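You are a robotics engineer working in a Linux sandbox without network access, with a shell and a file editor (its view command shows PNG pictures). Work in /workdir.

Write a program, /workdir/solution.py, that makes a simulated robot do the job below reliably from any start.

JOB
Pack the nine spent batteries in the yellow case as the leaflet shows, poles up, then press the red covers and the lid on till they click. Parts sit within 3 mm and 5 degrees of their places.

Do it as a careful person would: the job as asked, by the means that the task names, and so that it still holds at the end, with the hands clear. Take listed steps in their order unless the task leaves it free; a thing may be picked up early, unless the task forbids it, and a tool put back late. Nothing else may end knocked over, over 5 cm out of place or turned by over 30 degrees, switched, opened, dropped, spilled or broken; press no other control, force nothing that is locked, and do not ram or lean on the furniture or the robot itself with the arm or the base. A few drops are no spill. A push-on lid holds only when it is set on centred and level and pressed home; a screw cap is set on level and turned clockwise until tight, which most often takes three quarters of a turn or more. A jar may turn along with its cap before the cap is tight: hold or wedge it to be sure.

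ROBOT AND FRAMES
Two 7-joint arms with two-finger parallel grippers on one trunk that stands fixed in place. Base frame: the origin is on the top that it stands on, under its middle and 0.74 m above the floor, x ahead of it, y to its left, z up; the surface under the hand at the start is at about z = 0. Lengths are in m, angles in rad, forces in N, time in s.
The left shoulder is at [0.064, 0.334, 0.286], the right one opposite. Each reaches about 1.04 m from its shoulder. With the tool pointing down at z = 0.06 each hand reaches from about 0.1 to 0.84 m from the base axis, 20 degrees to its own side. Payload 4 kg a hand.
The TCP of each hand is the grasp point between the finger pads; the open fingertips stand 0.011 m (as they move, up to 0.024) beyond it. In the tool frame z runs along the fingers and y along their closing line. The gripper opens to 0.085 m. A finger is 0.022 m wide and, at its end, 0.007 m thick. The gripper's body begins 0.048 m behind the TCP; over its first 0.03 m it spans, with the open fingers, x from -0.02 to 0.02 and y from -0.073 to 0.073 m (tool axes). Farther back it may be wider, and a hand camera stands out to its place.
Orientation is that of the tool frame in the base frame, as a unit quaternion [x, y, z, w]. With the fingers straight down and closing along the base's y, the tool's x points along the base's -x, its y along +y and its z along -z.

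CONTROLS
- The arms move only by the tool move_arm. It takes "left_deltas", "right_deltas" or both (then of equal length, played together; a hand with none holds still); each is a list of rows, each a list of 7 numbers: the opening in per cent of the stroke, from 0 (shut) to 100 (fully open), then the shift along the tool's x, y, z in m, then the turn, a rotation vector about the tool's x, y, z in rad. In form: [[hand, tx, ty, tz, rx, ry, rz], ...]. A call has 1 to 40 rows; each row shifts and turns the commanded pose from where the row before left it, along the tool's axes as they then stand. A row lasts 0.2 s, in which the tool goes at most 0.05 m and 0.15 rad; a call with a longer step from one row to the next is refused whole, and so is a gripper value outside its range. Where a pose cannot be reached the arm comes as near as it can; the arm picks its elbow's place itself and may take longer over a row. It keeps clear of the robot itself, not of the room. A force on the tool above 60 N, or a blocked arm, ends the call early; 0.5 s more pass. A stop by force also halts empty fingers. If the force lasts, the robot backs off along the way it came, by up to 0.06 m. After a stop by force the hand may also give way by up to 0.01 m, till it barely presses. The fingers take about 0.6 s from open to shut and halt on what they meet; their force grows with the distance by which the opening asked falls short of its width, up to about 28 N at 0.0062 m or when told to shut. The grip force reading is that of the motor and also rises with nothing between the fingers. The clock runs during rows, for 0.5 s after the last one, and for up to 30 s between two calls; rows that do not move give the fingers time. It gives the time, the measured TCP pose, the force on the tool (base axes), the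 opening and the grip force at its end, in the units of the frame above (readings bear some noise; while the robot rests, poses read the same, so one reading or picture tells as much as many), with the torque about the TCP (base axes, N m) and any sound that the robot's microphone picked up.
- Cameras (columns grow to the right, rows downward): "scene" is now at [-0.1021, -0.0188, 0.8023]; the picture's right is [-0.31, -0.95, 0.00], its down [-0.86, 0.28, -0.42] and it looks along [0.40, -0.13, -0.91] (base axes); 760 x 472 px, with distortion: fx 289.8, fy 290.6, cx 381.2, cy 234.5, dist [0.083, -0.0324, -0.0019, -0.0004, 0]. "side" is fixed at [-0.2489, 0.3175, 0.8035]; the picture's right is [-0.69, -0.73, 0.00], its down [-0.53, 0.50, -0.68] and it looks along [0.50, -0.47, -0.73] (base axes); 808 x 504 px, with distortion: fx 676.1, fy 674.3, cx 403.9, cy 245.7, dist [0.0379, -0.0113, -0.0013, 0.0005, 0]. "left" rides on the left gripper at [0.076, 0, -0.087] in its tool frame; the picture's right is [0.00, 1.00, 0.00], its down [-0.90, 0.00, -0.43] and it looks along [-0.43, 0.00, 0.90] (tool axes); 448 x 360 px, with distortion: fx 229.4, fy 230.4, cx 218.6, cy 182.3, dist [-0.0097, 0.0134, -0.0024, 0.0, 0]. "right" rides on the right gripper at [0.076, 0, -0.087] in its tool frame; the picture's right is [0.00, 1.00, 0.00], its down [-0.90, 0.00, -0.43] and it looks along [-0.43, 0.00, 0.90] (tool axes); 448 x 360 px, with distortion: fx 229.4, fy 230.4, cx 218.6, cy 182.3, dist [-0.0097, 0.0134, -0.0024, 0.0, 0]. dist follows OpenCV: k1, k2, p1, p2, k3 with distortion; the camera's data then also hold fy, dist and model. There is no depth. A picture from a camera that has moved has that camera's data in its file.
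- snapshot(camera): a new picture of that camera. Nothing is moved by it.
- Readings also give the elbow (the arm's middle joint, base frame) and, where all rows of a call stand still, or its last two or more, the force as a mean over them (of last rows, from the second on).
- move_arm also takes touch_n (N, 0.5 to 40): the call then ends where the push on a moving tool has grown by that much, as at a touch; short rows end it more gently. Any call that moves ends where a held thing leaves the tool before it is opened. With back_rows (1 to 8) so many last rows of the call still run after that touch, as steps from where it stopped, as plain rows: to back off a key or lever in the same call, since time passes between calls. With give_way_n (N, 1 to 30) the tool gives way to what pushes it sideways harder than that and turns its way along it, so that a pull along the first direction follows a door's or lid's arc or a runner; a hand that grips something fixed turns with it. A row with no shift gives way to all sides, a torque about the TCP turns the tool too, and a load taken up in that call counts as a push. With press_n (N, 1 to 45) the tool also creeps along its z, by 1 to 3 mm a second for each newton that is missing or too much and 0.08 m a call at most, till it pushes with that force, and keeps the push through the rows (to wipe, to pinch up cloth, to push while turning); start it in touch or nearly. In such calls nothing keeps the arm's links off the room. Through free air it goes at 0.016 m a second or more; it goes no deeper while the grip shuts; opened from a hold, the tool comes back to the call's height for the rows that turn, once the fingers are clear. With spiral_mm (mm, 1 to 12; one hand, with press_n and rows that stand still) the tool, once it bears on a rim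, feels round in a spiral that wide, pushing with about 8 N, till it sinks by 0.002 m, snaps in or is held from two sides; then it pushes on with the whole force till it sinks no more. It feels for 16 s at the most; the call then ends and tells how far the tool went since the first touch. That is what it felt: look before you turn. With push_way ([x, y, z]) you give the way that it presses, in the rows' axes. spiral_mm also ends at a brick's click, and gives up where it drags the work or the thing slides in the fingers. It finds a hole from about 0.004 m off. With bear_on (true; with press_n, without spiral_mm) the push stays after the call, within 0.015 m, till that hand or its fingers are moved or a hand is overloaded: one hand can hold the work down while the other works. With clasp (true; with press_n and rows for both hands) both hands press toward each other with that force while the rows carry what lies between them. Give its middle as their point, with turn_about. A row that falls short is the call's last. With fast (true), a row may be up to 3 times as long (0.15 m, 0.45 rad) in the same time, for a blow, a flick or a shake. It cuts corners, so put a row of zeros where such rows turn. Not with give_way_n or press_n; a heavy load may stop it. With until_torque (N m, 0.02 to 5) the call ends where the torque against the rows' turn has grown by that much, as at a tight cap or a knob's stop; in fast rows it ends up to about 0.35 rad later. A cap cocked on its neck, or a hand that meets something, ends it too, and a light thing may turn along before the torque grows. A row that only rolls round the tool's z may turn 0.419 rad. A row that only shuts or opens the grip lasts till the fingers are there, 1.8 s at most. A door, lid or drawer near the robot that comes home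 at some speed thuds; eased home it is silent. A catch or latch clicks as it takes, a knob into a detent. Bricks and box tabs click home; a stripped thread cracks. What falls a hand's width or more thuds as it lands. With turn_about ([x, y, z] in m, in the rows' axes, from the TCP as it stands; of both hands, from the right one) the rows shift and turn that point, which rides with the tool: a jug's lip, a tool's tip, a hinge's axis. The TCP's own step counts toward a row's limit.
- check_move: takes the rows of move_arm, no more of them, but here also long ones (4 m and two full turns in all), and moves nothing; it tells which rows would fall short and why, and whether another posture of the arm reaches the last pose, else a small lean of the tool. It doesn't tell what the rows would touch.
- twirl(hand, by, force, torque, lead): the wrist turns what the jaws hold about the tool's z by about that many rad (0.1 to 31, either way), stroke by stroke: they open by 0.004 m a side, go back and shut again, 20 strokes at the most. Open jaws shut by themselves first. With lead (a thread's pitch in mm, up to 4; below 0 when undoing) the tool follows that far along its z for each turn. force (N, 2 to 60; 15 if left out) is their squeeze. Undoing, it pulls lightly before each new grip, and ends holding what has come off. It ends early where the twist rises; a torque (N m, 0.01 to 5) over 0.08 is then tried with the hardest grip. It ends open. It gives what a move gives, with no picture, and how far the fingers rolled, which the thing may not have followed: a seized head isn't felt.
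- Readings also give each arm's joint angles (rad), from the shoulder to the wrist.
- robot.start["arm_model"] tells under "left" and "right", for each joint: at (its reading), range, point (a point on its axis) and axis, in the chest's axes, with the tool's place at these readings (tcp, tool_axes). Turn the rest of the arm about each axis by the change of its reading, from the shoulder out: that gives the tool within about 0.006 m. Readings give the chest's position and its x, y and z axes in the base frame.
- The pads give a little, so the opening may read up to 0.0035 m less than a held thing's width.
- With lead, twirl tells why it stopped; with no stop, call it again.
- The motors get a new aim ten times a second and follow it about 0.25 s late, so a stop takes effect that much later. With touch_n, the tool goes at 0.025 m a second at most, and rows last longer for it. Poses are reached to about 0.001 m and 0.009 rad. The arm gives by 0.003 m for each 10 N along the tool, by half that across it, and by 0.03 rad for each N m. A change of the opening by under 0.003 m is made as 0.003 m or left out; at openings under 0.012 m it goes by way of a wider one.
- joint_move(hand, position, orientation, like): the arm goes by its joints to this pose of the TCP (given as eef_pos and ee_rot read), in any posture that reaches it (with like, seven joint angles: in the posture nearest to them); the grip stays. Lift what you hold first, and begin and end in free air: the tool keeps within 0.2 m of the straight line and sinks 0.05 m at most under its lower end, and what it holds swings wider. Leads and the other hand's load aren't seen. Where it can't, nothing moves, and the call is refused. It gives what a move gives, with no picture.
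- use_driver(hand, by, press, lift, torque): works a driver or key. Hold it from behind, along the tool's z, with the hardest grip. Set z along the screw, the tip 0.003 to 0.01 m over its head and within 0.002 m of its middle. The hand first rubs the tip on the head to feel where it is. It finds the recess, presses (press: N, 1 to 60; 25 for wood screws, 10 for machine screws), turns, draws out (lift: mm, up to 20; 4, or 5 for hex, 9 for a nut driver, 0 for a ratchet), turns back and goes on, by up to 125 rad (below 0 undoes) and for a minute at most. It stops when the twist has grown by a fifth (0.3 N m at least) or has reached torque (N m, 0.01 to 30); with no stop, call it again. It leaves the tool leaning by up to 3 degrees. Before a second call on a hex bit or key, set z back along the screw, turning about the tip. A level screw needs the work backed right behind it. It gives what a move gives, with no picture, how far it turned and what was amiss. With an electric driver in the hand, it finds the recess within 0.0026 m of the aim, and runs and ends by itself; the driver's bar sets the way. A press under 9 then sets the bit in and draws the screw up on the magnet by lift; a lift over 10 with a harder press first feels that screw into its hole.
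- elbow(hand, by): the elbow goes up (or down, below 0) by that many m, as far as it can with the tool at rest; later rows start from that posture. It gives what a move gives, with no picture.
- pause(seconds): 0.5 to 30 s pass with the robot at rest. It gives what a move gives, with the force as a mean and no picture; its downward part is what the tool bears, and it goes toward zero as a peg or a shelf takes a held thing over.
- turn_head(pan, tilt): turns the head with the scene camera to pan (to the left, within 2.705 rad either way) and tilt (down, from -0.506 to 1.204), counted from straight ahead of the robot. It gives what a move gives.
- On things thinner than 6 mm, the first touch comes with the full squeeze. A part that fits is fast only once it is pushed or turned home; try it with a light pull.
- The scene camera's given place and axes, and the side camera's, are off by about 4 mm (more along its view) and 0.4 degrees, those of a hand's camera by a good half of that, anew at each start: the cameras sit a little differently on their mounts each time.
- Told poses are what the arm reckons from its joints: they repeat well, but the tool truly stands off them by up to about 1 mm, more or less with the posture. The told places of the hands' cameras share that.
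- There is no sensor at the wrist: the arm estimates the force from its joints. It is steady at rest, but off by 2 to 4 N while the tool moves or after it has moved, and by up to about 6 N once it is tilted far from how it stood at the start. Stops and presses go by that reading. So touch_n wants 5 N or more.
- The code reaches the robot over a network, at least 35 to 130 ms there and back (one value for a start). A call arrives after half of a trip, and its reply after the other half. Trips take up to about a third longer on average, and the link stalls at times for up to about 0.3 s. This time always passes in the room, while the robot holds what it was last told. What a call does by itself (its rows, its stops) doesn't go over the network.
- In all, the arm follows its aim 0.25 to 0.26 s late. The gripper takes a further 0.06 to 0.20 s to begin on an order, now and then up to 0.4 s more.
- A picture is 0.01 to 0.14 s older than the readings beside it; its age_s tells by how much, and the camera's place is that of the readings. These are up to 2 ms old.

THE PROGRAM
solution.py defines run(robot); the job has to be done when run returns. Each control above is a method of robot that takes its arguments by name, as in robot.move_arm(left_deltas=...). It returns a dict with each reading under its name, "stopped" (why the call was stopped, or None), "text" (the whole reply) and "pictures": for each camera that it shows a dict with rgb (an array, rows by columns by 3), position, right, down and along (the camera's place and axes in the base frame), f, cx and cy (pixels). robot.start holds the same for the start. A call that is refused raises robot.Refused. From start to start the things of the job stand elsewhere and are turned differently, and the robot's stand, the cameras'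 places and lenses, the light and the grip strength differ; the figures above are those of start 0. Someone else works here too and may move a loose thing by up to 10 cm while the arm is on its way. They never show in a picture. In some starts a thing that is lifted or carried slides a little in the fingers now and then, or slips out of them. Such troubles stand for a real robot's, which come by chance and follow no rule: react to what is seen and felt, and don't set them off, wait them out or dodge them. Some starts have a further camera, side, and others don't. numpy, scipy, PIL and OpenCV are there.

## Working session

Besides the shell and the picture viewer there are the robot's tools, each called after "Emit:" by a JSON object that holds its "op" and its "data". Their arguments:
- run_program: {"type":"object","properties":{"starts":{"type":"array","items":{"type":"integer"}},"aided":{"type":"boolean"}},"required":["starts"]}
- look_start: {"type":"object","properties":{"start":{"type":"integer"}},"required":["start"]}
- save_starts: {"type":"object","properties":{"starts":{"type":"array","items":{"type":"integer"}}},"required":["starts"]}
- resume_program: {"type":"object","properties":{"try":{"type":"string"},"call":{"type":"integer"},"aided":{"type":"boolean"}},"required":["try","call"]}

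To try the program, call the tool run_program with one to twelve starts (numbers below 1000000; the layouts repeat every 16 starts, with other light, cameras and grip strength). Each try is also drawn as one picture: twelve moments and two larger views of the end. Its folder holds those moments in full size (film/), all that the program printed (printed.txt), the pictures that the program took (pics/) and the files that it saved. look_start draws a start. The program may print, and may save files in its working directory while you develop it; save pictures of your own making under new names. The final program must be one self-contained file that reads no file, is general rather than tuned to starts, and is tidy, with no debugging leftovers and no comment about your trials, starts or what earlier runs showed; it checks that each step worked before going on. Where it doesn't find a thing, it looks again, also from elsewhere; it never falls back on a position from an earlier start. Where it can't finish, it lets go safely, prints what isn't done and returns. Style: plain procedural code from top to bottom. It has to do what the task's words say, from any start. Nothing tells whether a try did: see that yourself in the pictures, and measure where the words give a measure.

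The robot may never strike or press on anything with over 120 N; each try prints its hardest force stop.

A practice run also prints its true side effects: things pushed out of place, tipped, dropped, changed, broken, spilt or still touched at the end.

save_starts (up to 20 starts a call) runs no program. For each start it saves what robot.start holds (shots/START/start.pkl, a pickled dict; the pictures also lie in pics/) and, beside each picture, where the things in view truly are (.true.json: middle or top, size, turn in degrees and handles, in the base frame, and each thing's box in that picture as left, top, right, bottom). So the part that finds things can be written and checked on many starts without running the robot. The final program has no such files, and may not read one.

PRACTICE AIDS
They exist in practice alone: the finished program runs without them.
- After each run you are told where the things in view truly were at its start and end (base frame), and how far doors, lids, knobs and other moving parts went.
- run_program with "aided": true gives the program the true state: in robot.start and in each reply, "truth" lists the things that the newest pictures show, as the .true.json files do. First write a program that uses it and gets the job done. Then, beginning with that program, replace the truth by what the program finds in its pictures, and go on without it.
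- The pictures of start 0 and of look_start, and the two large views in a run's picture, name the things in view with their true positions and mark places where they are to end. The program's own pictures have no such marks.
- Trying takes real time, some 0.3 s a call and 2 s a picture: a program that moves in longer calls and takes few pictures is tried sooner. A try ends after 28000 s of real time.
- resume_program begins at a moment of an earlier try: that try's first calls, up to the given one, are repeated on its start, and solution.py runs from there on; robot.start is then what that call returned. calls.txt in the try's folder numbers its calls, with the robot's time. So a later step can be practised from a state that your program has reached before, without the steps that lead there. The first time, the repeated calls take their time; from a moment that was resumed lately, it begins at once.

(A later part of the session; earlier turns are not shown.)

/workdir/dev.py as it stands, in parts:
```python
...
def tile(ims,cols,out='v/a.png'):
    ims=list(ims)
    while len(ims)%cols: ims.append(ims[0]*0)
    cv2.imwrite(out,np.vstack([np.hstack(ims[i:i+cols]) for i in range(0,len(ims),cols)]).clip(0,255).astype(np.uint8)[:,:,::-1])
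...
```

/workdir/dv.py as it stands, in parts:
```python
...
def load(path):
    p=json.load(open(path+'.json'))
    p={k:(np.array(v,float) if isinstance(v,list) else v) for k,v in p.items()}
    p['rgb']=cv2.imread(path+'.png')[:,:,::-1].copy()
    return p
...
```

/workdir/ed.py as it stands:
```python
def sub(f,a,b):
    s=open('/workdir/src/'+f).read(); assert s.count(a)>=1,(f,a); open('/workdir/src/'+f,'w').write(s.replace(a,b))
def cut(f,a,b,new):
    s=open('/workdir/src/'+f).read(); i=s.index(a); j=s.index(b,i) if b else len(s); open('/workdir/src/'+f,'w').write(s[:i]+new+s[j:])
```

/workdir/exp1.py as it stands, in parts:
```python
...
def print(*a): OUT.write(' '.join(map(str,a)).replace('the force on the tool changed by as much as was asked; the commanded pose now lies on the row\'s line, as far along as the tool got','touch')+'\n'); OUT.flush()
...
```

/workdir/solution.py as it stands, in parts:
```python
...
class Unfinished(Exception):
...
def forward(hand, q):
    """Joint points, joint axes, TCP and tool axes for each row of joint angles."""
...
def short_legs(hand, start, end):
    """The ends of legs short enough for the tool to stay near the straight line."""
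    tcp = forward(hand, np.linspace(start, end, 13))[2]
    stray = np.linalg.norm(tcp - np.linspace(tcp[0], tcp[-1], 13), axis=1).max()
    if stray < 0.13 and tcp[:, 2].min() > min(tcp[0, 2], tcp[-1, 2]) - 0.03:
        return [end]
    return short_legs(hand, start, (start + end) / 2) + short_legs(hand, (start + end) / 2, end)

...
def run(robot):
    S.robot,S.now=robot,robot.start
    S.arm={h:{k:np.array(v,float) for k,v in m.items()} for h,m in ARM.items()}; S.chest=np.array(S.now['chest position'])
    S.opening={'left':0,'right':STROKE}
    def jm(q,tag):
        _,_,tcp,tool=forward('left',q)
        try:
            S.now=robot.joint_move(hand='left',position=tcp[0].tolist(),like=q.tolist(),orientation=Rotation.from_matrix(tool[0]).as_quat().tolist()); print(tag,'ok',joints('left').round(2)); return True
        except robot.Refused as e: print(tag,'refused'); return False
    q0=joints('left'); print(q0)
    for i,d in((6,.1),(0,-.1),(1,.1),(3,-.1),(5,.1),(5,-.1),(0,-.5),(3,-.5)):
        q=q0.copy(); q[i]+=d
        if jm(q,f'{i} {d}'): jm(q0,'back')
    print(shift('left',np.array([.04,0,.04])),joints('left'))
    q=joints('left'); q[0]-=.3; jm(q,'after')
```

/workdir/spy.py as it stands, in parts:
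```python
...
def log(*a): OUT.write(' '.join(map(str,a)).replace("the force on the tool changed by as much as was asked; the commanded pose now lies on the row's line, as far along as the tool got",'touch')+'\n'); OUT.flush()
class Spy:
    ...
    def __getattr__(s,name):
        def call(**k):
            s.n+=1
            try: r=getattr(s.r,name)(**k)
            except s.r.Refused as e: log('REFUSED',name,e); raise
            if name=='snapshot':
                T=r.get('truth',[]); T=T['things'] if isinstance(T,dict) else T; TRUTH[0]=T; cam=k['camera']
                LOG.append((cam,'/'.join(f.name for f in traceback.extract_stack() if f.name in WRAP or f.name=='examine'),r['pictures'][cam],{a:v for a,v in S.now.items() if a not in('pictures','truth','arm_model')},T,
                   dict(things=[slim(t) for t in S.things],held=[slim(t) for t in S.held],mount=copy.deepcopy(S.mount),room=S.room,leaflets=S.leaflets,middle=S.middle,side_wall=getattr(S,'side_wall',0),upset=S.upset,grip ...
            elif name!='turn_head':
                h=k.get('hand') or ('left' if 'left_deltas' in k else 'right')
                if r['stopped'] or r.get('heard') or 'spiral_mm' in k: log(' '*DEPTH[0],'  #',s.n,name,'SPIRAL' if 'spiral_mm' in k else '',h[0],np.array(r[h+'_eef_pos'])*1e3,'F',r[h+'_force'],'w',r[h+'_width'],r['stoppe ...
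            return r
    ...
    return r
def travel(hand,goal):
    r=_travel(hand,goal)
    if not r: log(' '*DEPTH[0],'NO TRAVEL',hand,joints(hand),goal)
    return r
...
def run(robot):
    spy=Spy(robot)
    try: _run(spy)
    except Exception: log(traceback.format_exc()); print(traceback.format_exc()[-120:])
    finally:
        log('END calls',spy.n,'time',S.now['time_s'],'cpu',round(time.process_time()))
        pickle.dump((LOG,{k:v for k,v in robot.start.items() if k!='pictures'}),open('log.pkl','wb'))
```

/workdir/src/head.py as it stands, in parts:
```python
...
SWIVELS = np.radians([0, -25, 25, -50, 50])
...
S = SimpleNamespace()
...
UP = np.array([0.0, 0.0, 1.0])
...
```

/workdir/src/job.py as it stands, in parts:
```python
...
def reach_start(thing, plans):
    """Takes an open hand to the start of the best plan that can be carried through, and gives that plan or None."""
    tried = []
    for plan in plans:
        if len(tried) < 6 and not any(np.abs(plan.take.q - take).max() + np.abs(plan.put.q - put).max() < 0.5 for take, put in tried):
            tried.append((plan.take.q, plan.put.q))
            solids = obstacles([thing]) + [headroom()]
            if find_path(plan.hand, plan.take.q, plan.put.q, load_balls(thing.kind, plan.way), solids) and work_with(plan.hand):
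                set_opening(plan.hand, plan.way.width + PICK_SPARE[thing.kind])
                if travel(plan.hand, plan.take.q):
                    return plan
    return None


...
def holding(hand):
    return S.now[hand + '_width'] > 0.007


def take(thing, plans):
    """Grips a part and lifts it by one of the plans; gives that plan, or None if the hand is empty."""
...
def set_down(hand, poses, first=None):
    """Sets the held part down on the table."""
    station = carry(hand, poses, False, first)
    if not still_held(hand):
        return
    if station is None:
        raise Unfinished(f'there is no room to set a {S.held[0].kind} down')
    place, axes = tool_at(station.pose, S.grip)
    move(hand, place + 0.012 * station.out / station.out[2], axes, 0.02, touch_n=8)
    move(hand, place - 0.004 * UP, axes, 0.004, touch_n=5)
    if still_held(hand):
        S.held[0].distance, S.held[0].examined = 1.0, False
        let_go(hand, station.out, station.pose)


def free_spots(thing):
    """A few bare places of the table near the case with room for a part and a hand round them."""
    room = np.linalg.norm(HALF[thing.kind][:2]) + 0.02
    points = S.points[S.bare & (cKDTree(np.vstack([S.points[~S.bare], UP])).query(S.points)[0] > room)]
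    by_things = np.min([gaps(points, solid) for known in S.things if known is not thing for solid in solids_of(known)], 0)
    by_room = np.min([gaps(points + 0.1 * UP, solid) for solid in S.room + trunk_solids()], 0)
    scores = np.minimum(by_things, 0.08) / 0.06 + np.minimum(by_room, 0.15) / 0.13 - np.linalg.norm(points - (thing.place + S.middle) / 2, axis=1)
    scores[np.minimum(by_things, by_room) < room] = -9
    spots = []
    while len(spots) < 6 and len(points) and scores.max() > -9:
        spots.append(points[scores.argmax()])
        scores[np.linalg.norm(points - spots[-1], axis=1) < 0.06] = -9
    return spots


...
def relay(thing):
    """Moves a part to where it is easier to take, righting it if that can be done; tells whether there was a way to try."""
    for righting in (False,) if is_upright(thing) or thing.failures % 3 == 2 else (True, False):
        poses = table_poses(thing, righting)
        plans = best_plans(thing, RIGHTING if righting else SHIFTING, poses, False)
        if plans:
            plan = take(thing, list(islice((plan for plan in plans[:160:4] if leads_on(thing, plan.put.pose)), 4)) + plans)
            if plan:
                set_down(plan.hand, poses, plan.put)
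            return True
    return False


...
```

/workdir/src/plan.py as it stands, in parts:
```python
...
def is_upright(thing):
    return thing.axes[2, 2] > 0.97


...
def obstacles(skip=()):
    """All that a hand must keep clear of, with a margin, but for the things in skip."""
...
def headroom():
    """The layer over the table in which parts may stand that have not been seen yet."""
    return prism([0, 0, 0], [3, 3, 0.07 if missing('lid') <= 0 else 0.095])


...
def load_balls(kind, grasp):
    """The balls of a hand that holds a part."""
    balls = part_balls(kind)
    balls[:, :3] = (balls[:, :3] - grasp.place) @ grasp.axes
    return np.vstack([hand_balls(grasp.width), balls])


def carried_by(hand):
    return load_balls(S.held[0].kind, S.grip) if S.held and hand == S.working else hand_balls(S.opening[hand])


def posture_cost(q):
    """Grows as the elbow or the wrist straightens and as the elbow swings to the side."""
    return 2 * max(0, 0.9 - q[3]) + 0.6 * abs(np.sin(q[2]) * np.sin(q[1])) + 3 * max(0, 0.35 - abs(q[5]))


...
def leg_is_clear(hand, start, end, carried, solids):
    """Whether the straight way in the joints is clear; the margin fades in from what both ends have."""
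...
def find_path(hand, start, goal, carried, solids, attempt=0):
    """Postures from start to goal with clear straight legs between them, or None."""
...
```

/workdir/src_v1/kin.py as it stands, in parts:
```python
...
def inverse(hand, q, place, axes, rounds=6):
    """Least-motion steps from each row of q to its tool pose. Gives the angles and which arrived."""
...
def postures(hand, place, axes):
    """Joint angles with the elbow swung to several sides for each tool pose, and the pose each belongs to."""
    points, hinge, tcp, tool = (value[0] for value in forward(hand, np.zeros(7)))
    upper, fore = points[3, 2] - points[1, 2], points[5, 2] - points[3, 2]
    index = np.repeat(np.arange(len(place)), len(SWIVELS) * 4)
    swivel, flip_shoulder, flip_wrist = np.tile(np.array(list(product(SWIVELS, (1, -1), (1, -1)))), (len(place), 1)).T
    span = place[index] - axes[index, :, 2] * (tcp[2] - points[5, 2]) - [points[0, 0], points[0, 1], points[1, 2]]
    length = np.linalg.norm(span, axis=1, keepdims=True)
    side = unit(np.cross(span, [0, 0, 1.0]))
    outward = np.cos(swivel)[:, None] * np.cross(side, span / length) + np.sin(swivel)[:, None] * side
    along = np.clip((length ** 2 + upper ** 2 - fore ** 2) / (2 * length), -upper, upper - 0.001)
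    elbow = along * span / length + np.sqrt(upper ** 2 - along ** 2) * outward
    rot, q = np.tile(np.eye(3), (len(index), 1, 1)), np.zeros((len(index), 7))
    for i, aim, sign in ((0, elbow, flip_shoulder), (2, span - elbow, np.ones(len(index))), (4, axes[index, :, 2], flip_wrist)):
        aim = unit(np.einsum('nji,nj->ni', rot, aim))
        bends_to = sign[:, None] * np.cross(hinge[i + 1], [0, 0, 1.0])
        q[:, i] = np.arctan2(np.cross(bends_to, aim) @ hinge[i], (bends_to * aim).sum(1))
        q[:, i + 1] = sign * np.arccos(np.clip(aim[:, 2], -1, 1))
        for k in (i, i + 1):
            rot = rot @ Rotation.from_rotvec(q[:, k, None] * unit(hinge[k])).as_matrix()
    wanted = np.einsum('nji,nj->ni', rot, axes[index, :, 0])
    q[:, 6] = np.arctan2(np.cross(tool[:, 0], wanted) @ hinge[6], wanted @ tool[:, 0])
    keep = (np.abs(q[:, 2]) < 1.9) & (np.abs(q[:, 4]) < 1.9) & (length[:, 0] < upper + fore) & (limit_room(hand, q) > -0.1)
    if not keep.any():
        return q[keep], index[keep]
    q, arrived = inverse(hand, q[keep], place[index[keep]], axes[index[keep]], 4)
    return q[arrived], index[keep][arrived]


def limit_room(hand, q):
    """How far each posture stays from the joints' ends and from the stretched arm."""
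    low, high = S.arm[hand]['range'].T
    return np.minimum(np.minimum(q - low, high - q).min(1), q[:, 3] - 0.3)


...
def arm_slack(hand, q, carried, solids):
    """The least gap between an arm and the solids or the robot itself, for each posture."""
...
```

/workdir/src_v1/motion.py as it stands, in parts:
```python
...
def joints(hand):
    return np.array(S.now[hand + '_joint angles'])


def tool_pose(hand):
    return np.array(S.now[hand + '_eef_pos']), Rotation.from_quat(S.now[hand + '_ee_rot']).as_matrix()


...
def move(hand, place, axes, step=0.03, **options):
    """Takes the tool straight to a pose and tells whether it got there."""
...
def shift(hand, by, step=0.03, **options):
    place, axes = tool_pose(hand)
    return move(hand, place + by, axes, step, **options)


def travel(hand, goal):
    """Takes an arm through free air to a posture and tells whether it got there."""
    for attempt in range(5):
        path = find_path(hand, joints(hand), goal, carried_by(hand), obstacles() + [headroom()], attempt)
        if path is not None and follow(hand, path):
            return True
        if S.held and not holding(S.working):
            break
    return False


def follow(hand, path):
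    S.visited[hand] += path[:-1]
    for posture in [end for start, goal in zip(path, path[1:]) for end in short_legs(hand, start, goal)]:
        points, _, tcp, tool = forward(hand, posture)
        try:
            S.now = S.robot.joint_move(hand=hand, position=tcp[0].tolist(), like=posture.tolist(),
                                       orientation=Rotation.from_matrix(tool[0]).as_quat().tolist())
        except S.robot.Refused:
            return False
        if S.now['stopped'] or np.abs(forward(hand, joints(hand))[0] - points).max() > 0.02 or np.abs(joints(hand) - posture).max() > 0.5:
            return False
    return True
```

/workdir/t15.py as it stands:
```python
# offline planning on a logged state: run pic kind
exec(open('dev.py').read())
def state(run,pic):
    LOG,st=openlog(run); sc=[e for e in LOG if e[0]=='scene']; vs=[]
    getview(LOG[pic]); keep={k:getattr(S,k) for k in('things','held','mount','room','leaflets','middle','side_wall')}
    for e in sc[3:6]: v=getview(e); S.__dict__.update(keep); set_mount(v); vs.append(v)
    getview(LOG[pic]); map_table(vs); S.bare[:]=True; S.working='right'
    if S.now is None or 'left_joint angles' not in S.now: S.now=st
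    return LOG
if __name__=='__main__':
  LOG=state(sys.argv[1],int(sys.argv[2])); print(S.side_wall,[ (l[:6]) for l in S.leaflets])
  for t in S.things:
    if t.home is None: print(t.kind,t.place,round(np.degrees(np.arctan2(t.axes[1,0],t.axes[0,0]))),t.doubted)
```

```bash
cd /workdir && tail -n +622 runs/020_start15/calls.txt | head -30 | tr '\n' ';'; sed -i 's/S.opening={/S.clicked=False; S.opening={/' solution.py; grep -n -A3 "^ *set_down left ns # 622" runs/020_start15/out.txt | cut -c1-150
```

```text
622 1120.0 s move_arm;623 1136.1 s joint_move;624 1141.7 s joint_move;625 1143.8 s joint_move;626 1144.6 s move_arm;627 1149.7 s move_arm;628 1151.6 s move_arm;629 1152.6 s move_arm;630 1154.5 s move_arm;631 1155.9 s move_arm;632 1160.1 s joint_move;633 1164.3 s joint_move;
```

Emit:
{"op": "resume_program", "data": {"try": "020_start15", "call": 626}}

```text
start 15: the program ran to its end; ended at 1156 s after 18 calls; force stops 0; side effects: bc cell2 is still touched; picture: runs/022_start15/film.png
truly, at the start (base frame, m): battery case middle [0.288, -0.255, 0.017], turned -90.0 degrees; large round battery middle [0.464, -0.124, 0.031], turned 108.0 degrees; large round battery middle [0.335, 0.01, 0.031], turned -172.0 degrees; large round battery middle [0.322, -0.052, 0.031], turned 5.0 degrees; medium round battery middle [0.112, -0.153, 0.025], turned -128.0 degrees; medium round battery middle [0.154, -0.069, 0.025], turned 19.0 degrees; block battery middle [0.086, -0.232, 0.024], turned 158.0 degrees; block battery middle [0.318, -0.506, 0.024], turned -19.0 degrees; block battery middle [0.341, -0.453, 0.024], turned -145.0 degrees; pole cover middle [0.15, -0.368, 0.007], turned 103.0 degrees; pole cover middle [0.43, -0.546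, 0.007], turned 120.0 degrees; pole cover middle [0.479, -0.488, 0.007], turned -126.0 degrees; pole cover middle [0.262, -0.446, 0.007], turned 36.0 degrees; battery case lid middle [0.442, -0.312, 0.043], turned -88.0 degrees; battery leaflet middle [0.623, -0.247, 0.133], turned -91.0 degrees; drag weight middle [0.418, 0.09, 0.006], turned -90.0 degrees
truly, at the end (base frame, m): battery case middle [0.288, -0.255, 0.017], turned -90.0 degrees; large round battery middle [0.315, -0.214, 0.039], turned 108.0 degrees; large round battery middle [0.316, -0.167, 0.039], turned 157.0 degrees; large round battery middle [0.556, 0.116, 0.151], turned 147.0 degrees; medium round battery middle [0.112, -0.153, 0.025], turned -128.0 degrees; medium round battery middle [0.154, -0.069, 0.025], turned 19.0 degrees; block battery middle [0.086, -0.232, 0.024], turned 158.0 degrees; block battery middle [0.318, -0.506, 0.024], turned -19.0 degrees; block battery middle [0.341, -0.453, 0.024], turned -145.0 degrees; pole cover middle [0.15, -0.368, 0.007], turned 103.0 degrees; pole cover middle [0.43, -0.546, 0.007], turned 120.0 degrees; pole cover middle [0.479, -0.488, 0.007], turned -126.0 degrees; pole cover middle [0.262, -0.446, 0.007], turned 36.0 degrees; battery case lid middle [0.451, -0.269, 0.043], turned -88.0 degrees; twine stand leaflet middle [0.641, 0.273, 0.133], turned -89.0 degrees; centring cone middle [0.428, 0.22, 0.027], turned -90.0 degrees
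[ 0.38   0.887 -0.005  1.332 -0.599  1.344  2.34 ]
6 0.1 ok [ 0.35  0.89 -0.06  1.33 -0.56  1.33  2.41]
back ok [ 0.36  0.89 -0.04  1.33 -0.58  1.33  2.32]
0 -0.1 ok [ 0.26  0.89 -0.05  1.33 -0.57  1.33  2.32]
back ok [ 0.35  0.89 -0.05  1.33 -0.57  1.33  2.32]
1 0.1 ok [ 0.4   0.99  0.04  1.34 -0.63  1.36  2.36]
back ok [ 0.38  0.89 -0.01  1.33 -0.59  1.34  2.33]
3 -0.1 ok [ 0.35  0.89 -0.06  1.23 -0.56  1.33  2.31]
back ok [ 0.35  0.89 -0.07  1.33 -0.56  1.32  2.31]
5 0.1 ok [ 0.39  0.89  0.02  1.33 -0.61  1.46  2.35]
back ok [ 0.38  0.89 -0.02  1.33 -0.59  1.34  2.33]
5 -0.1 ok [ 0.35  0.89 -0.06  1.34 -0.57  1.22  2.32]
back ok [ 0.34  0.89 -0.08  1.33 -0.55  1.32  2.31]
0 -0.5 ok [-0.12  0.89  0.    1.33 -0.6   1.35  2.34]
back ok [ 0.35  0.89 -0.06  1.33 -0.56  1.32  2.31]
3 -0.5 ok [ 0.36  0.89 -0.06  0.83 -0.55  1.33  2.32]
back ok [ 0.34  0.89 -0.07  1.33 -0.56  1.32  2.31]
True [ 0.339  0.916 -0.04   1.122 -0.553  1.497  2.239]
after ok [ 0.06  0.92  0.    1.12 -0.58  1.51  2.25]
```

```bash
cd /workdir && python3 - <<'EOF'
s=open('solution.py').read()
i=s.index("    for i,d in((6,.1)")
s=s[:i]+'''    g=np.array([0.325,0.9,0.083,1.46,-0.733,1.479,-0.575])
    print([x.round(2) for x in short_legs('left',q0,g)])
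    for f in (1,.75,.5,.35,.25,.12):
        q=q0+f*(g-q0); print(f,q.round(2),forward('left',q)[2].round(3))
        if jm(q,f): jm(q0,'back')
'''
open('solution.py','w').write(s)
EOF
```

```text
(no output)
```

Emit:
{"op": "resume_program", "data": {"try": "020_start15", "call": 622}}

```text
start 15: the program ran to its end; ended at 1128 s after 8 calls; force stops 0; side effects: bc cell2 is still touched; picture: runs/023_start15/film.png
truly, at the start (base frame, m): battery case middle [0.288, -0.255, 0.017], turned -90.0 degrees; large round battery middle [0.464, -0.124, 0.031], turned 108.0 degrees; large round battery middle [0.335, 0.01, 0.031], turned -172.0 degrees; large round battery middle [0.322, -0.052, 0.031], turned 5.0 degrees; medium round battery middle [0.112, -0.153, 0.025], turned -128.0 degrees; medium round battery middle [0.154, -0.069, 0.025], turned 19.0 degrees; block battery middle [0.086, -0.232, 0.024], turned 158.0 degrees; block battery middle [0.318, -0.506, 0.024], turned -19.0 degrees; block battery middle [0.341, -0.453, 0.024], turned -145.0 degrees; pole cover middle [0.15, -0.368, 0.007], turned 103.0 degrees; pole cover middle [0.43, -0.546, 0.007], turned 120.0 degrees; pole cover middle [0.479, -0.488, 0.007], turned -126.0 degrees; pole cover middle [0.262, -0.446, 0.007], turned 36.0 degrees; battery case lid middle [0.442, -0.312, 0.043], turned -88.0 degrees; battery leaflet middle [0.623, -0.247, 0.133], turned -91.0 degrees; drag weight middle [0.418, 0.09, 0.006], turned -90.0 degrees
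truly, at the end (base frame, m): battery case middle [0.288, -0.255, 0.017], turned -90.0 degrees; large round battery middle [0.315, -0.214, 0.039], turned 108.0 degrees; large round battery middle [0.316, -0.167, 0.039], turned 157.0 degrees; large round battery middle [0.252, -0.024, 0.111], turned -111.0 degrees; medium round battery middle [0.112, -0.153, 0.025], turned -128.0 degrees; medium round battery middle [0.154, -0.069, 0.025], turned 19.0 degrees; block battery middle [0.086, -0.232, 0.024], turned 158.0 degrees; block battery middle [0.318, -0.506, 0.024], turned -19.0 degrees; block battery middle [0.341, -0.453, 0.024], turned -145.0 degrees; pole cover middle [0.15, -0.368, 0.007], turned 103.0 degrees; pole cover middle [0.43, -0.546, 0.007], turned 120.0 degrees; pole cover middle [0.479, -0.488, 0.007], turned -126.0 degrees; pole cover middle [0.262, -0.446, 0.007], turned 36.0 degrees; battery case lid middle [0.451, -0.269, 0.043], turned -88.0 degrees; spindle thumb nut middle [0.278, 0.09, 0.008], turned -90.0 degrees; guide pulley middle [0.348, 0.09, 0.007], turned -90.0 degrees
[ 1.635  0.459  0.063  2.391 -1.595 -0.604  0.482]
[array([ 0.98,  0.68,  0.07,  1.93, -1.16,  0.44, -0.05]), array([ 0.32,  0.9 ,  0.08,  1.46, -0.73,  1.48, -0.57])]
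1 [ 0.32  0.9   0.08  1.46 -0.73  1.48 -0.57] [[0.401 0.029 0.13 ]]
1 refused
0.75 [ 0.65  0.79  0.08  1.69 -0.95  0.96 -0.31] [[ 0.35  -0.105  0.092]]
0.75 refused
0.5 [ 0.98  0.68  0.07  1.93 -1.16  0.44 -0.05] [[ 0.287 -0.156  0.071]]
0.5 refused
0.35 [ 1.18  0.61  0.07  2.07 -1.29  0.13  0.11] [[ 0.257 -0.143  0.068]]
0.35 refused
0.25 [ 1.31  0.57  0.07  2.16 -1.38 -0.08  0.22] [[ 0.243 -0.118  0.073]]
0.25 ok [ 1.32  0.57  0.08  2.16 -1.37 -0.08  0.21]
back ok [ 1.62  0.46  0.05  2.39 -1.59 -0.61  0.48]
0.12 [ 1.48  0.51  0.07  2.28 -1.49 -0.35  0.36] [[ 0.234 -0.071  0.091]]
0.12 ok [ 1.47  0.52  0.05  2.28 -1.47 -0.36  0.33]
back ok [ 1.62  0.46  0.05  2.39 -1.6  -0.61  0.48]
```

```bash
cd /workdir && cat > t22.py <<'EOF'
__name__='x'
exec(open('t15.py').read())
LOG=state('020_start15',160)
t=[t for t in S.things if not is_upright(t)][0]
q0=np.array([1.648,0.459,0.075,2.388,-1.607,-0.599,0.494]); g=np.array([0.325,0.9,0.083,1.46,-0.733,1.479,-0.575])
p,a=tool_pose('left'); way=SimpleNamespace(place=t.axes.T@(p-t.place),axes=t.axes.T@a,width=.033); print(way.place)
b=load_balls(t.kind,way); solids=obstacles([t])+[headroom()]
L=[]
for att in range(5):
    path=find_path('left',q0,g,b,solids,att)
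    legs=[e for s,g_ in zip(path,path[1:]) for e in short_legs('left',s,g_)]
    tcp=forward('left',np.linspace(q0,legs[0],9))[2]
    print(att,len(path),len(legs),legs[0],tcp[:,2],tcp[-1],arm_slack('left',np.linspace(q0,legs[0],9),b,[]))
    L.append(legs[0].round(3).tolist())
print(L)
EOF
python3 t22.py
```

```text
[-0.011 -0.001  0.004]
0 3 2 [ 1.161  0.492  0.296  1.94  -0.997  0.618 -0.29 ] [0.122 0.113 0.109 0.111 0.116 0.123 0.132 0.141 0.151] [ 0.266 -0.145  0.151] [0.034 0.05  0.05  0.05  0.05  0.05  0.05  0.05  0.05 ]
1 3 2 [ 1.08   0.48   0.247  1.877 -0.852  0.622 -0.356] [0.122 0.115 0.115 0.12  0.127 0.137 0.147 0.156 0.165] [ 0.301 -0.141  0.165] [0.034 0.05  0.05  0.05  0.05  0.05  0.05  0.05  0.05 ]
2 3 3 [ 1.35   0.399 -0.056  2.269 -1.769 -0.37   0.666] [0.122 0.12  0.118 0.118 0.118 0.118 0.12  0.122 0.125] [ 0.234 -0.065  0.125] [0.034 0.041 0.048 0.05  0.05  0.05  0.05  0.05  0.05 ]
3 3 2 [ 0.86   0.588  0.097  1.683 -0.812  0.81  -0.476] [0.122 0.111 0.109 0.114 0.124 0.136 0.148 0.16  0.17 ] [ 0.332 -0.162  0.17 ] [0.034 0.05  0.05  0.05  0.05  0.05  0.05  0.05  0.05 ]
4 3 2 [ 0.743  0.445  0.008  1.926 -0.76   0.641 -0.316] [0.122 0.114 0.113 0.118 0.126 0.136 0.147 0.158 0.168] [ 0.327 -0.085  0.168] [0.034 0.05  0.05  0.05  0.05  0.05  0.05  0.05  0.05 ]
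[[1.161, 0.492, 0.296, 1.94, -0.997, 0.618, -0.29], [1.08, 0.48, 0.247, 1.877, -0.852, 0.622, -0.356], [1.35, 0.399, -0.056, 2.269, -1.769, -0.37, 0.666], [0.86, 0.588, 0.097, 1.683, -0.812, 0.81, -0.476], [0.743, 0.445, 0.008, 1.926, -0.76, 0.641, -0.316]]
```

```bash
cd /workdir && python3 - <<'EOF'
s=open('solution.py').read()
i=s.index("    g=np.array([0.325")
s=s[:i]+'''    for g in np.array([[1.161, 0.492, 0.296, 1.94, -0.997, 0.618, -0.29], [1.35, 0.399, -0.056, 2.269, -1.769, -0.37, 0.666], [0.743, 0.445, 0.008, 1.926, -0.76, 0.641, -0.316],[1.5,.35,.06,2.2,-1.6,.3,.48],[1.4,.3,.06,2.1,-1.6,-.3,.48]]):
      for f in (1,.6,.4,.2):
        q=q0+f*(g-q0)
        if jm(q,f'{f} {q.round(2)} {forward("left",q)[2].round(2)}'):
            if f<1: jm(g,'rest')
            jm(q0,'back'); break
'''
open('solution.py','w').write(s)
EOF
```

```text
(no output)
```

Emit:
{"op": "resume_program", "data": {"try": "020_start15", "call": 622}}

```text
start 15: the program ran to its end; ended at 1143 s after 16 calls; force stops 0; side effects: bc cell2 is still touched; picture: runs/024_start15/film.png
truly, at the start (base frame, m): battery case middle [0.288, -0.255, 0.017], turned -90.0 degrees; large round battery middle [0.464, -0.124, 0.031], turned 108.0 degrees; large round battery middle [0.335, 0.01, 0.031], turned -172.0 degrees; large round battery middle [0.322, -0.052, 0.031], turned 5.0 degrees; medium round battery middle [0.112, -0.153, 0.025], turned -128.0 degrees; medium round battery middle [0.154, -0.069, 0.025], turned 19.0 degrees; block battery middle [0.086, -0.232, 0.024], turned 158.0 degrees; block battery middle [0.318, -0.506, 0.024], turned -19.0 degrees; block battery middle [0.341, -0.453, 0.024], turned -145.0 degrees; pole cover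 middle [0.15, -0.368, 0.007], turned 103.0 degrees; pole cover middle [0.43, -0.546, 0.007], turned 120.0 degrees; pole cover middle [0.479, -0.488, 0.007], turned -126.0 degrees; pole cover middle [0.262, -0.446, 0.007], turned 36.0 degrees; battery case lid middle [0.442, -0.312, 0.043], turned -88.0 degrees; battery leaflet middle [0.623, -0.247, 0.133], turned -91.0 degrees; drag weight middle [0.418, 0.09, 0.006], turned -90.0 degrees
truly, at the end (base frame, m): battery case middle [0.288, -0.255, 0.017], turned -90.0 degrees; large round battery middle [0.315, -0.214, 0.039], turned 108.0 degrees; large round battery middle [0.316, -0.167, 0.039], turned 157.0 degrees; large round battery middle [0.252, -0.024, 0.111], turned -111.0 degrees; medium round battery middle [0.112, -0.153, 0.025], turned -128.0 degrees; medium round battery middle [0.154, -0.069, 0.025], turned 19.0 degrees; block battery middle [0.086, -0.232, 0.024], turned 158.0 degrees; block battery middle [0.318, -0.506, 0.024], turned -19.0 degrees; block battery middle [0.341, -0.453, 0.024], turned -145.0 degrees; pole cover middle [0.15, -0.368, 0.007], turned 103.0 degrees; pole cover middle [0.43, -0.546, 0.007], turned 120.0 degrees; pole cover middle [0.479, -0.488, 0.007], turned -126.0 degrees; pole cover middle [0.262, -0.446, 0.007], turned 36.0 degrees; battery case lid middle [0.451, -0.269, 0.043], turned -88.0 degrees; spindle thumb nut middle [0.278, 0.09, 0.008], turned -90.0 degrees; guide pulley middle [0.348, 0.09, 0.007], turned -90.0 degrees
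[ 1.635  0.459  0.063  2.391 -1.595 -0.604  0.482]
1 [ 1.16  0.49  0.3   1.94 -1.    0.62 -0.29] [[ 0.27 -0.14  0.15]] refused
0.6 [ 1.35  0.48  0.2   2.12 -1.24  0.13  0.02] [[ 0.24 -0.15  0.12]] refused
0.4 [ 1.45  0.47  0.16  2.21 -1.36 -0.12  0.17] [[ 0.23 -0.12  0.11]] ok [ 1.45  0.47  0.16  2.21 -1.32 -0.11  0.13]
rest refused
back ok [ 1.62  0.46  0.04  2.39 -1.59 -0.61  0.47]
1 [ 1.35  0.4  -0.06  2.27 -1.77 -0.37  0.67] [[ 0.23 -0.06  0.13]] ok [ 1.38  0.4  -0.02  2.27 -1.78 -0.35  0.68]
back ok [ 1.62  0.46  0.04  2.39 -1.6  -0.61  0.48]
1 [ 0.74  0.44  0.01  1.93 -0.76  0.64 -0.32] [[ 0.33 -0.09  0.17]] refused
0.6 [ 1.1   0.45  0.03  2.11 -1.09  0.14  0.  ] [[ 0.27 -0.13  0.13]] refused
0.4 [ 1.28  0.45  0.04  2.2  -1.26 -0.11  0.16] [[ 0.25 -0.12  0.12]] ok [ 1.27  0.46  0.03  2.21 -1.21 -0.12  0.11]
rest ok [ 0.73  0.44 -0.01  1.93 -0.75  0.64 -0.32]
back refused
1 [ 1.5   0.35  0.06  2.2  -1.6   0.3   0.48] [[ 0.03 -0.17  0.17]] ok [ 1.48  0.35  0.04  2.2  -1.58  0.3   0.45]
back refused
1 [ 1.4   0.3   0.06  2.1  -1.6  -0.3   0.48] [[ 0.27 -0.17  0.24]] ok [ 1.43  0.3   0.1   2.1  -1.58 -0.29  0.46]
back ok [ 1.61  0.46  0.03  2.39 -1.59 -0.62  0.48]
```

```bash
cd /workdir && python3 - <<'EOF'
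import pickle,glob,numpy as np
np.set_printoptions(precision=2,suppress=True,linewidth=200)
for d in sorted(glob.glob('runs/020_*')+glob.glob('runs/014_*')):
    L,st=pickle.load(open(d+'/log.pkl','rb'))
    Q=[(i,e[1],np.array(e[3][e[0]+'_joint angles'])) for i,e in enumerate(L) if e[0]!='scene']
    print(d[5:],len(Q),[(i,t.split('/')[-1],q[5].round(1).item()) for i,t,q in Q if q[5]<0.3][:8], 'q2<0:',sum(q[1]<0 for _,_,q in Q), st['left_joint angles'][5],st['right_joint angles'][5])
EOF
sed -n 150,158p runs/020_start12/out.txt | cut -c1-150
```

```text
014_start0 96 [(99, 'close_in', 0.2)] q2<0: 1 1.216 1.419
014_start10 92 [(53, 'close_in', 0.3)] q2<0: 1 1.251 1.368
014_start12 54 [] q2<0: 2 1.414 1.271
014_start13 103 [(81, 'close_in', 0.2), (98, 'close_in', 0.2)] q2<0: 1 1.464 1.419
014_start3 107 [(62, 'close_in', 0.3)] q2<0: 1 1.7 1.239
014_start4 86 [(84, 'close_in', 0.2)] q2<0: 1 1.662 1.223
014_start5 90 [(69, 'close_in', 0.3)] q2<0: 1 1.346 1.435
014_start6 97 [(80, 'close_in', 0.3)] q2<0: 2 1.625 1.58
014_start7 98 [(45, 'close_in', 0.3), (87, 'close_in', 0.3)] q2<0: 1 1.613 1.183
014_start9 86 [] q2<0: 1 1.52 1.381
020_start0 169 [(87, 'look_at', -1.4), (103, 'close_in', 0.2)] q2<0: 3 1.216 1.419
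020_start11 161 [(63, 'close_in', 0.3), (70, 'look_at', 0.3), (96, 'close_in', -0.4), (97, 'close_in', -0.5), (98, 'close_in', -0.6)] q2<0: 2 1.574 1.33
020_start12 320 [(95, 'close_in', 0.3), (201, 'examine', 0.3), (218, 'examine', -0.6)] q2<0: 3 1.414 1.271
020_start14 120 [(47, 'close_in', 0.2)] q2<0: 4 1.6 1.309
020_start15 149 [(48, 'look_at', -0.4), (62, 'close_in', 0.3), (143, 'close_in', -0.7), (144, 'close_in', -0.7), (145, 'close_in', -0.7), (154, 'close_in', 0.3), (158, 'close_in', -0.6), (159, 'close_in', -0.6)] q2<0: 4 1.719 1.318
020_start8 142 [(47, 'examine', -0.6)] q2<0: 1 1.288 1.772
 relay large cell[188. -27.  16.]up0 # 361 cpu 85
  take large cell[188. -27.  16.]up0 [412] # 361 cpu 86
  take -> None
 parts_to_take large cell # 361 cpu 103
 relay large cell[188. -27.  16.]up0 # 361 cpu 103
  take large cell[188. -27.  16.]up0 [460] # 361 cpu 105
REFUSED joint_move it found no way there; nothing moved
REFUSED joint_move it found no way there; nothing moved
   close_in large cell[188. -27.  16.]up0 plan(right lean 0 cost 0.3) # 367 cpu 105
```

```bash
cd /workdir && f(){ grep -n -v -E "held err|look_at \[|SHIFT|parts_to_take|leave_packed|sink |insert plan" $1/out.txt | sed "s/  */ /g; s/stopped in row . (.* hand)//; s/\.\([] ]\)/\1/g" | cut -c1-170; }; for r in 0 12 11 14 8; do echo "== $r"; f runs/020_start$r | grep -B3 -A5 "left the tool" | grep -v "take ->"; done
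```

```text
== 0
168: pic92 GONE block[ 705 -391 8]up0 err[-361.1 -34.4 4.5] tilt90 yaw-39
169: pic92 GONE block[ 606 -469 8]up0 err[-262.1 43.3 4.5] tilt90 yaw-7
170: set_down left ns # 363 cpu 36
171: # 364 joint_move l [ 335.1 -367.8 129.6] F [0.8, 0.6, 1.2] w 0.0 stopped (left hand): the held thing left the tool; the commanded pose is now the measured one thud
172: NO TRAVEL left [ 1.257 1.018 -0.005 0.827 0.195 1.014 2.562] [ 0.925 0.522 -0.076 1.88 0.391 0.972 0.726]
173: find_dropped block [ 0.335 -0.368 0.13 ] # 366 cpu 36
175: pic95 NEW block[ 335 -378 13]up0 m0.25 d0.25 ? err[-1 1.2 -0 ] tilt90 yaw-54
177: pic96 NEW block[ 333 -377 13]up0 m0.39 d0.25 err[ 0.4 0.8 -0 ] tilt90 yaw-54
178: pic96 GONE block[ 333 -377 13]up0 err[ 0.4 0.8 -0 ] tilt90 yaw-54
--
222: take block[ 100 -161 13]up0 [316] # 496 cpu 81
223: close_in block[ 100 -161 13]up0 plan(left lean 0 cost 0.2) # 498 cpu 81
224: set_down left ns # 506 cpu 82
225: # 509 move_arm l [350.2 130 56.4] F [0.0, 0.3, -0.4] w 0.0 : the held thing left the tool; the commanded pose is now the measured one 
226: # 510 move_arm l [350.9 129.8 50 ] F [0.6, -0.8, 0.9] w 0.0 : touch 
227: # 511 move_arm l [350.3 130 94.6] F [1.1, 2.1, -1.1] w 0.0 : the held thing left the tool; the commanded pose is now the measured one 
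228: find_dropped block [0.351 0.13 0.05 ] # 512 cpu 82
230: pic127 NEW block[351 130 13]up0 m0.38 d0.25 err[-0.2 -0.1 -0 ] tilt90 yaw-0
231: pic127 NEW block[248 307 24]up-1 m0.19 d0.32 ? err[ 102 -177.5 -11 ] tilt90 yaw18
234: examine pic132 block[353 129 13]up0 m0.28 -> block[351 129 13]up0 m0.36 err[-0.9 0.1 -0 ] tilt90 yaw-0
236: relay block[351 129 13]up0 # 531 cpu 87
== 12
32:pack large cell 0 # 65 cpu 8
34: take large cell[ 122 -180 30]up1 [264] # 65 cpu 8
35: close_in large cell[ 122 -180 30]up1 plan(left lean 0 cost 1.9) # 70 cpu 8
37: # 78 move_arm l [ 126.1 -177.6 149.7] F [0.3, 0.9, 0.5] w 0.0 : the held thing left the tool; the commanded pose is now the measured one 
38: find_dropped large cell [ 0.126 -0.178 0.15 ] # 80 cpu 9
40: pic25 NEW large cell[ 134 -230 16]up0 m0.34 d0.26 ? err[2.1 2.4 0.5] tilt90
42: pic26 NEW large cell[ 134 -228 16]up0 m0.31 d0.23 err[2 0.4 0.5] tilt90
43: pic26 GONE large cell[ 134 -228 16]up0 err[2 0.4 0.5] tilt90
45: examine pic30 large cell[ 133 -229 16]up0 m0.21 -> large cell[ 135 -228 16]up0 m0.31 err[1.1 0.6 0.5] tilt90
--
171: take large cell[201 -20 16]up0 [460] # 417 cpu 113
172: close_in large cell[201 -20 16]up0 plan(right lean 0 cost 0.5) # 419 cpu 113
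173: set_down right ns # 427 cpu 113
174: # 428 joint_move r [208.8 -20.9 118.8] F [-0.3, -0.4, 1.9] w 0.0 stopped (right hand): the held thing left the tool; the commanded pose is now the measured one thud
175: NO TRAVEL right [ 0.483 0.532 -0.873 2.096 0.592 0.775 -1.183] [ 0.648 0.601 -0.001 1.671 0.001 0.87 -2.095]
176: find_dropped large cell [ 0.209 -0.021 0.119] # 430 cpu 113
179: pic108 NEW large cell[202 -19 16]up0 m0.49 d0.25 err[-0.4 -1.2 0.5] tilt90
182: examine pic113 large cell[202 -19 16]up0 m0.49 -> large cell[202 -20 16]up0 m0.45 err[-0.6 -0.5 0.5] tilt90
184: relay large cell[202 -20 16]up0 # 452 cpu 115
--
342: take large cell[432 21 30]up1 [484] # 993 cpu 177
343: close_in large cell[432 21 30]up1 plan(right lean 0 cost 0.5) # 995 cpu 177
344: set_down right ns # 1003 cpu 177
345: # 1006 move_arm r [399.8 99.8 122.5] F [0.0, -1.0, 0.7] w 0.0 : the held thing left the tool; the commanded pose is now the measured one 
346: # 1007 move_arm r [399.5 99.8 85.1] F [-0.8, -2.0, 3.6] w 0.0 stopped in row 12 (right hand): touch 
347: find_dropped large cell [0.4 0.1 0.085] # 1009 cpu 177
349: pic240 NEW large cell[401 101 30]up1 m0.48 d0.24 err[-0.4 -1.6 0.5] tilt0
352: examine pic245 large cell[401 101 30]up1 m0.49 -> large cell[400 100 30]up1 m0.40 err[ 0.2 -0.7 0.5] tilt0
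354: take large cell[400 100 30]up1 [576] # 1029 cpu 180
== 11
== 14
== 8
```

```bash
cd /workdir && cat > e10.py <<'EOF'
from ed import *
sub('kin.py','''len(SWIVELS) * 4)
    swivel, flip_shoulder, flip_wrist = np.tile(np.array(list(product(SWIVELS, (1, -1), (1, -1)))), (len(place), 1)).T''','''len(SWIVELS) * 2)
    swivel, flip = np.tile(np.array(list(product(SWIVELS, (1, -1)))), (len(place), 1)).T''')
sub('kin.py','((0, elbow, flip_shoulder), (2, span - elbow, np.ones(len(index))), (4, axes[index, :, 2], flip_wrist))','((0, elbow, flip), (2, span - elbow, flip ** 2), (4, axes[index, :, 2], flip ** 2))')
sub('kin.py','(np.abs(q[:, 2]) < 1.9) & (np.abs(q[:, 4]) < 1.9) & ','(np.abs(q[:, 2]) < 1.9) & ')
sub('kin.py','''from the joints' ends and from the stretched arm."""''','''from the joints' ends, from the stretched arm and from the straight wrist."""''')
sub('kin.py','np.minimum(np.minimum(q - low, high - q).min(1), q[:, 3] - 0.3)','np.min([(q - low).min(1), (high - q).min(1), q[:, 3] - 0.3, q[:, 5] - 0.05], 0)')
sub('plan.py',' + 3 * max(0, 0.35 - abs(q[5]))',' + 1.5 * max(0, 0.35 - q[5]) + 0.5 * max(0, abs(q[4]) - 1.6)')
cut('motion.py','def travel(',None,'''def travel(hand, goal):
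    """Takes an arm through free air to a posture and tells whether it got there."""
    for attempt in range(6):
        path = find_path(hand, joints(hand), goal, carried_by(hand), obstacles() + [headroom()], attempt)
        if path is not None and follow(hand, path):
            return True
        if S.held and not holding(S.working):
            break
        if attempt % 2:
            rise(hand)
    return False


def rise(hand):
    """Lifts the tool a little if that brings the arm no nearer to anything."""
    place, axes = tool_pose(hand)
    q, arrived = inverse(hand, joints(hand), place + 0.06 * UP, axes)
    if arrived[0] and leg_is_clear(hand, joints(hand), q[0], carried_by(hand), obstacles()):
        shift(hand, 0.06 * UP)


def follow(hand, path):
    S.visited[hand] += path[:-1]
    return all(swing(hand, end) for start, goal in zip(path, path[1:]) for end in short_legs(hand, start, goal))


def swing(hand, posture):
    """Moves the joints straight to a posture, in smaller steps if the robot refuses; tells whether they got there."""
    points, _, tcp, tool = forward(hand, posture)
    try:
        S.now = S.robot.joint_move(hand=hand, position=tcp[0].tolist(), like=posture.tolist(),
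                                   orientation=Rotation.from_matrix(tool[0]).as_quat().tolist())
    except S.robot.Refused:
        return np.abs(joints(hand) - posture).max() > 0.4 and swing(hand, (joints(hand) + posture) / 2) and swing(hand, posture)
    return not S.now['stopped'] and np.abs(forward(hand, joints(hand))[0] - points).max() < 0.02 and np.abs(joints(hand) - posture).max() < 0.5
''')
sub('job.py','''                if travel(plan.hand, plan.take.q):
                    return plan
''','''                if travel(plan.hand, plan.take.q):
                    return plan
            thing.tried.append(plan.take.q)
''')
sub('job.py','''    move(hand, place + 0.012 * station.out / station.out[2], axes, 0.02, touch_n=8)
    move(hand, place - 0.004 * UP, axes, 0.004, touch_n=5)
''','''    if move(hand, place + 0.012 * station.out / station.out[2], axes, 0.02, touch_n=8) or holding(hand):
        move(hand, place - 0.004 * UP, axes, 0.004, touch_n=5)
''')
sub('job.py','''    if move(hand, place + 0.012 * station.out / station.out[2], axes, 0.02, touch_n=8) or holding(hand):
''','''    move(hand, place + 0.012 * station.out / station.out[2], axes, 0.02, touch_n=8)
    if holding(hand):
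''')
sub('job.py','scores[np.minimum(by_things, by_room) < room] = -9','scores[(np.minimum(by_things, by_room) < room) | (points[:, 0] < S.front_edge + 0.2)] = -9')
sub('job.py','''            if plan:
                set_down(plan.hand, poses, plan.put)
''','''            if plan:
                thing.failures, thing.tried = 0, []
                set_down(plan.hand, poses, plan.put)
''')
s=open('spy.py').read()
s=s.replace("except s.r.Refused as e: log('REFUSED',name,e); raise","except s.r.Refused as e: log('REFUSED',name,e,joints(k.get('hand','left')),np.array(k.get('like',0))); REPLIES.append((name,None)); raise\n            REPLIES.append((name,{a:v for a,v in r.items() if a not in('pictures','truth','text') or name=='snapshot'}))")
s=s.replace("LOG=[];","LOG=[];REPLIES=[];")
s=s.replace("if k!='pictures'}),open('log.pkl','wb'))","if k!='pictures'}|{'replies':REPLIES,'f':robot.start['pictures']['scene']['f']}),open('log.pkl','wb'))")
open('spy.py','w').write(s)
EOF
python3 t18.py up 30; python3 t18.py tip 12; python3 e10.py; python3 t18.py up 30; python3 t18.py tip 12
```

```text
('block', 1, 0, 'direct') 94
('block', 1, 0, 'none') 1
('block', 1, 0, 'shift') 5
('cover', 1, 0, 'direct') 93
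('cover', 1, 0, 'none') 1
('cover', 1, 0, 'shift') 6
('large cell', 1, 0, 'direct') 48
('large cell', 1, 0, 'shift') 2
('medium cell', 1, 0, 'direct') 48
('medium cell', 1, 0, 'shift') 2
time [0.2 0.5 2.2]
('block', 1, 0, 'none', '014_start10', array([ 0.04 , -0.42 ,  0.024]), -144, np.float64(0.087))
('cover', 1, 0, 'none', '014_start13', array([ 0.07 , -0.46 ,  0.006]), -14, np.float64(0.037))
('block', 0, 0, 'direct') 10
('block', 0, 0, 'none') 2
('block', 0, 0, 'shift') 12
('block', 0, 1, 'direct') 6
('block', 0, 1, 'shift') 10
('cover', -1, 0, 'direct') 3
('cover', 0, 0, 'direct') 8
('cover', 0, 0, 'shift') 9
('cover', 0, 1, 'direct') 11
('cover', 0, 1, 'shift') 9
('large cell', 0, 1, 'direct') 7
('large cell', 0, 1, 'shift') 13
('medium cell', 0, 1, 'direct') 10
('medium cell', 0, 1, 'shift') 10
time [0.5 0.9 1.2]
('block', 0, 0, 'none', '014_start0', array([ 0.13 , -0.42 ,  0.009]), -147, np.float64(0.032))
('block', 0, 0, 'none', '014_start9', array([ 0.03 , -0.41 ,  0.009]), 11, np.float64(0.037))
('block', 1, 0, 'direct') 94
('block', 1, 0, 'none') 1
('block', 1, 0, 'shift') 5
('cover', 1, 0, 'direct') 93
('cover', 1, 0, 'none') 1
('cover', 1, 0, 'shift') 6
('large cell', 1, 0, 'direct') 48
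('large cell', 1, 0, 'shift') 2
('medium cell', 1, 0, 'direct') 48
('medium cell', 1, 0, 'shift') 2
time [0.1 0.4 2.1]
('block', 1, 0, 'none', '014_start10', array([ 0.04 , -0.42 ,  0.024]), -144, np.float64(0.087))
('cover', 1, 0, 'none', '014_start13', array([ 0.07 , -0.46 ,  0.006]), -14, np.float64(0.037))
('block', 0, 0, 'direct') 10
('block', 0, 0, 'none') 2
('block', 0, 0, 'shift') 12
('block', 0, 1, 'direct') 6
('block', 0, 1, 'shift') 10
('cover', -1, 0, 'direct') 3
('cover', 0, 0, 'direct') 8
('cover', 0, 0, 'shift') 9
('cover', 0, 1, 'direct') 11
('cover', 0, 1, 'shift') 9
('large cell', 0, 1, 'direct') 7
('large cell', 0, 1, 'shift') 13
('medium cell', 0, 1, 'direct') 10
('medium cell', 0, 1, 'shift') 10
time [0.4 0.8 1.3]
('block', 0, 0, 'none', '014_start0', array([ 0.13 , -0.42 ,  0.009]), -147, np.float64(0.032))
('block', 0, 0, 'none', '014_start9', array([ 0.03 , -0.41 ,  0.009]), 11, np.float64(0.037))
```

```bash
cd /workdir && grep -h -B3 "close_in -> False" runs/020_*/out.txt runs/019_*/out.txt runs/014_*/out.txt | grep -E "DOUBT|GONE|SHIFT|move_arm" | sed "s/  */ /g; s/\.\([] ]\)/\1/g" | cut -c1-120; for d in runs/020_*; do grep -H -B3 "close_in -> False" $d/out.txt | grep DOUBT | awk '{print $1,$2}' | tr '\n' ' '; done
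```

```text
 pic84 SHIFT block[ 237 -395 13]up0 [-1.959 -2.448 0 ] err[ 1.3 2.8 -0 ] tilt90 yaw74
 pic86 GONE block[ 191 -296 8]up0 err[-66.4 57.1 0.5] tilt90 yaw-1
 pic49 DOUBT medium cell[261 -87 25]up1 err[ 2.2 -0.4 0 ] tilt0
 pic49 DOUBT large cell[341 -64 30]up1 err[ 0.6 -0.3 0.5] tilt0
 pic58 DOUBT large cell[339 -64 30]up1 err[ 2.5 -0.8 0.5] tilt0
 pic62 DOUBT large cell[342 -64 30]up1 err[-0.1 -0.2 0.5] tilt0
 pic191 DOUBT large cell[430 20 30]up1 err[ 0.9 -0.1 0.5] tilt0
 pic195 DOUBT large cell[430 20 30]up1 err[ 0.6 -0.2 0.5] tilt0
 pic199 DOUBT large cell[431 20 30]up1 err[-0.2 -0.3 0.5] tilt0
 pic203 DOUBT large cell[430 20 30]up1 err[ 0.1 -0.5 0.5] tilt0
 pic246 DOUBT large cell[400 100 30]up1 err[ 0.2 -0.7 0.5] tilt0
 pic250 DOUBT large cell[400 100 30]up1 err[ 0.5 -0.2 0.5] tilt0
 pic35 GONE large cell[305 173 30]up1 err[-50.7 9.3 0.5] tilt0
 pic72 GONE cover[ 381 -346 6]up1 err[-74.5 29.6 0.5] tilt0 yaw16
 pic59 GONE block[ 219 -516 24]up1 err[-18.7 0.5 0 ] tilt0 yaw-64
 pic28 GONE large cell[466 72 30]up1 err[-48 -39 0.5] tilt0
 pic41 DOUBT large cell[478 152 30]up1 err[-0.2 0.4 0.5] tilt0
 pic70 GONE cover[ 533 -378 6]up1 err[-34 35.5 0.5] tilt0 yaw19
 pic71 GONE cover[ 508 -353 6]up1 err[-9.3 12.2 0.5] tilt0 yaw10
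runs/020_start12/out.txt- pic49 runs/020_start12/out.txt- pic49 runs/020_start12/out.txt- pic58 runs/020_start12/out.txt- pic62 runs/020_start12/out.txt- pic191 runs/020_start12/out.txt- pic195 runs/020_start12/out.txt- pic199 runs/020_start12/out.txt- pic203 runs/020_start12/out.txt- pic246 runs/020_start12/out.txt- pic250 
```

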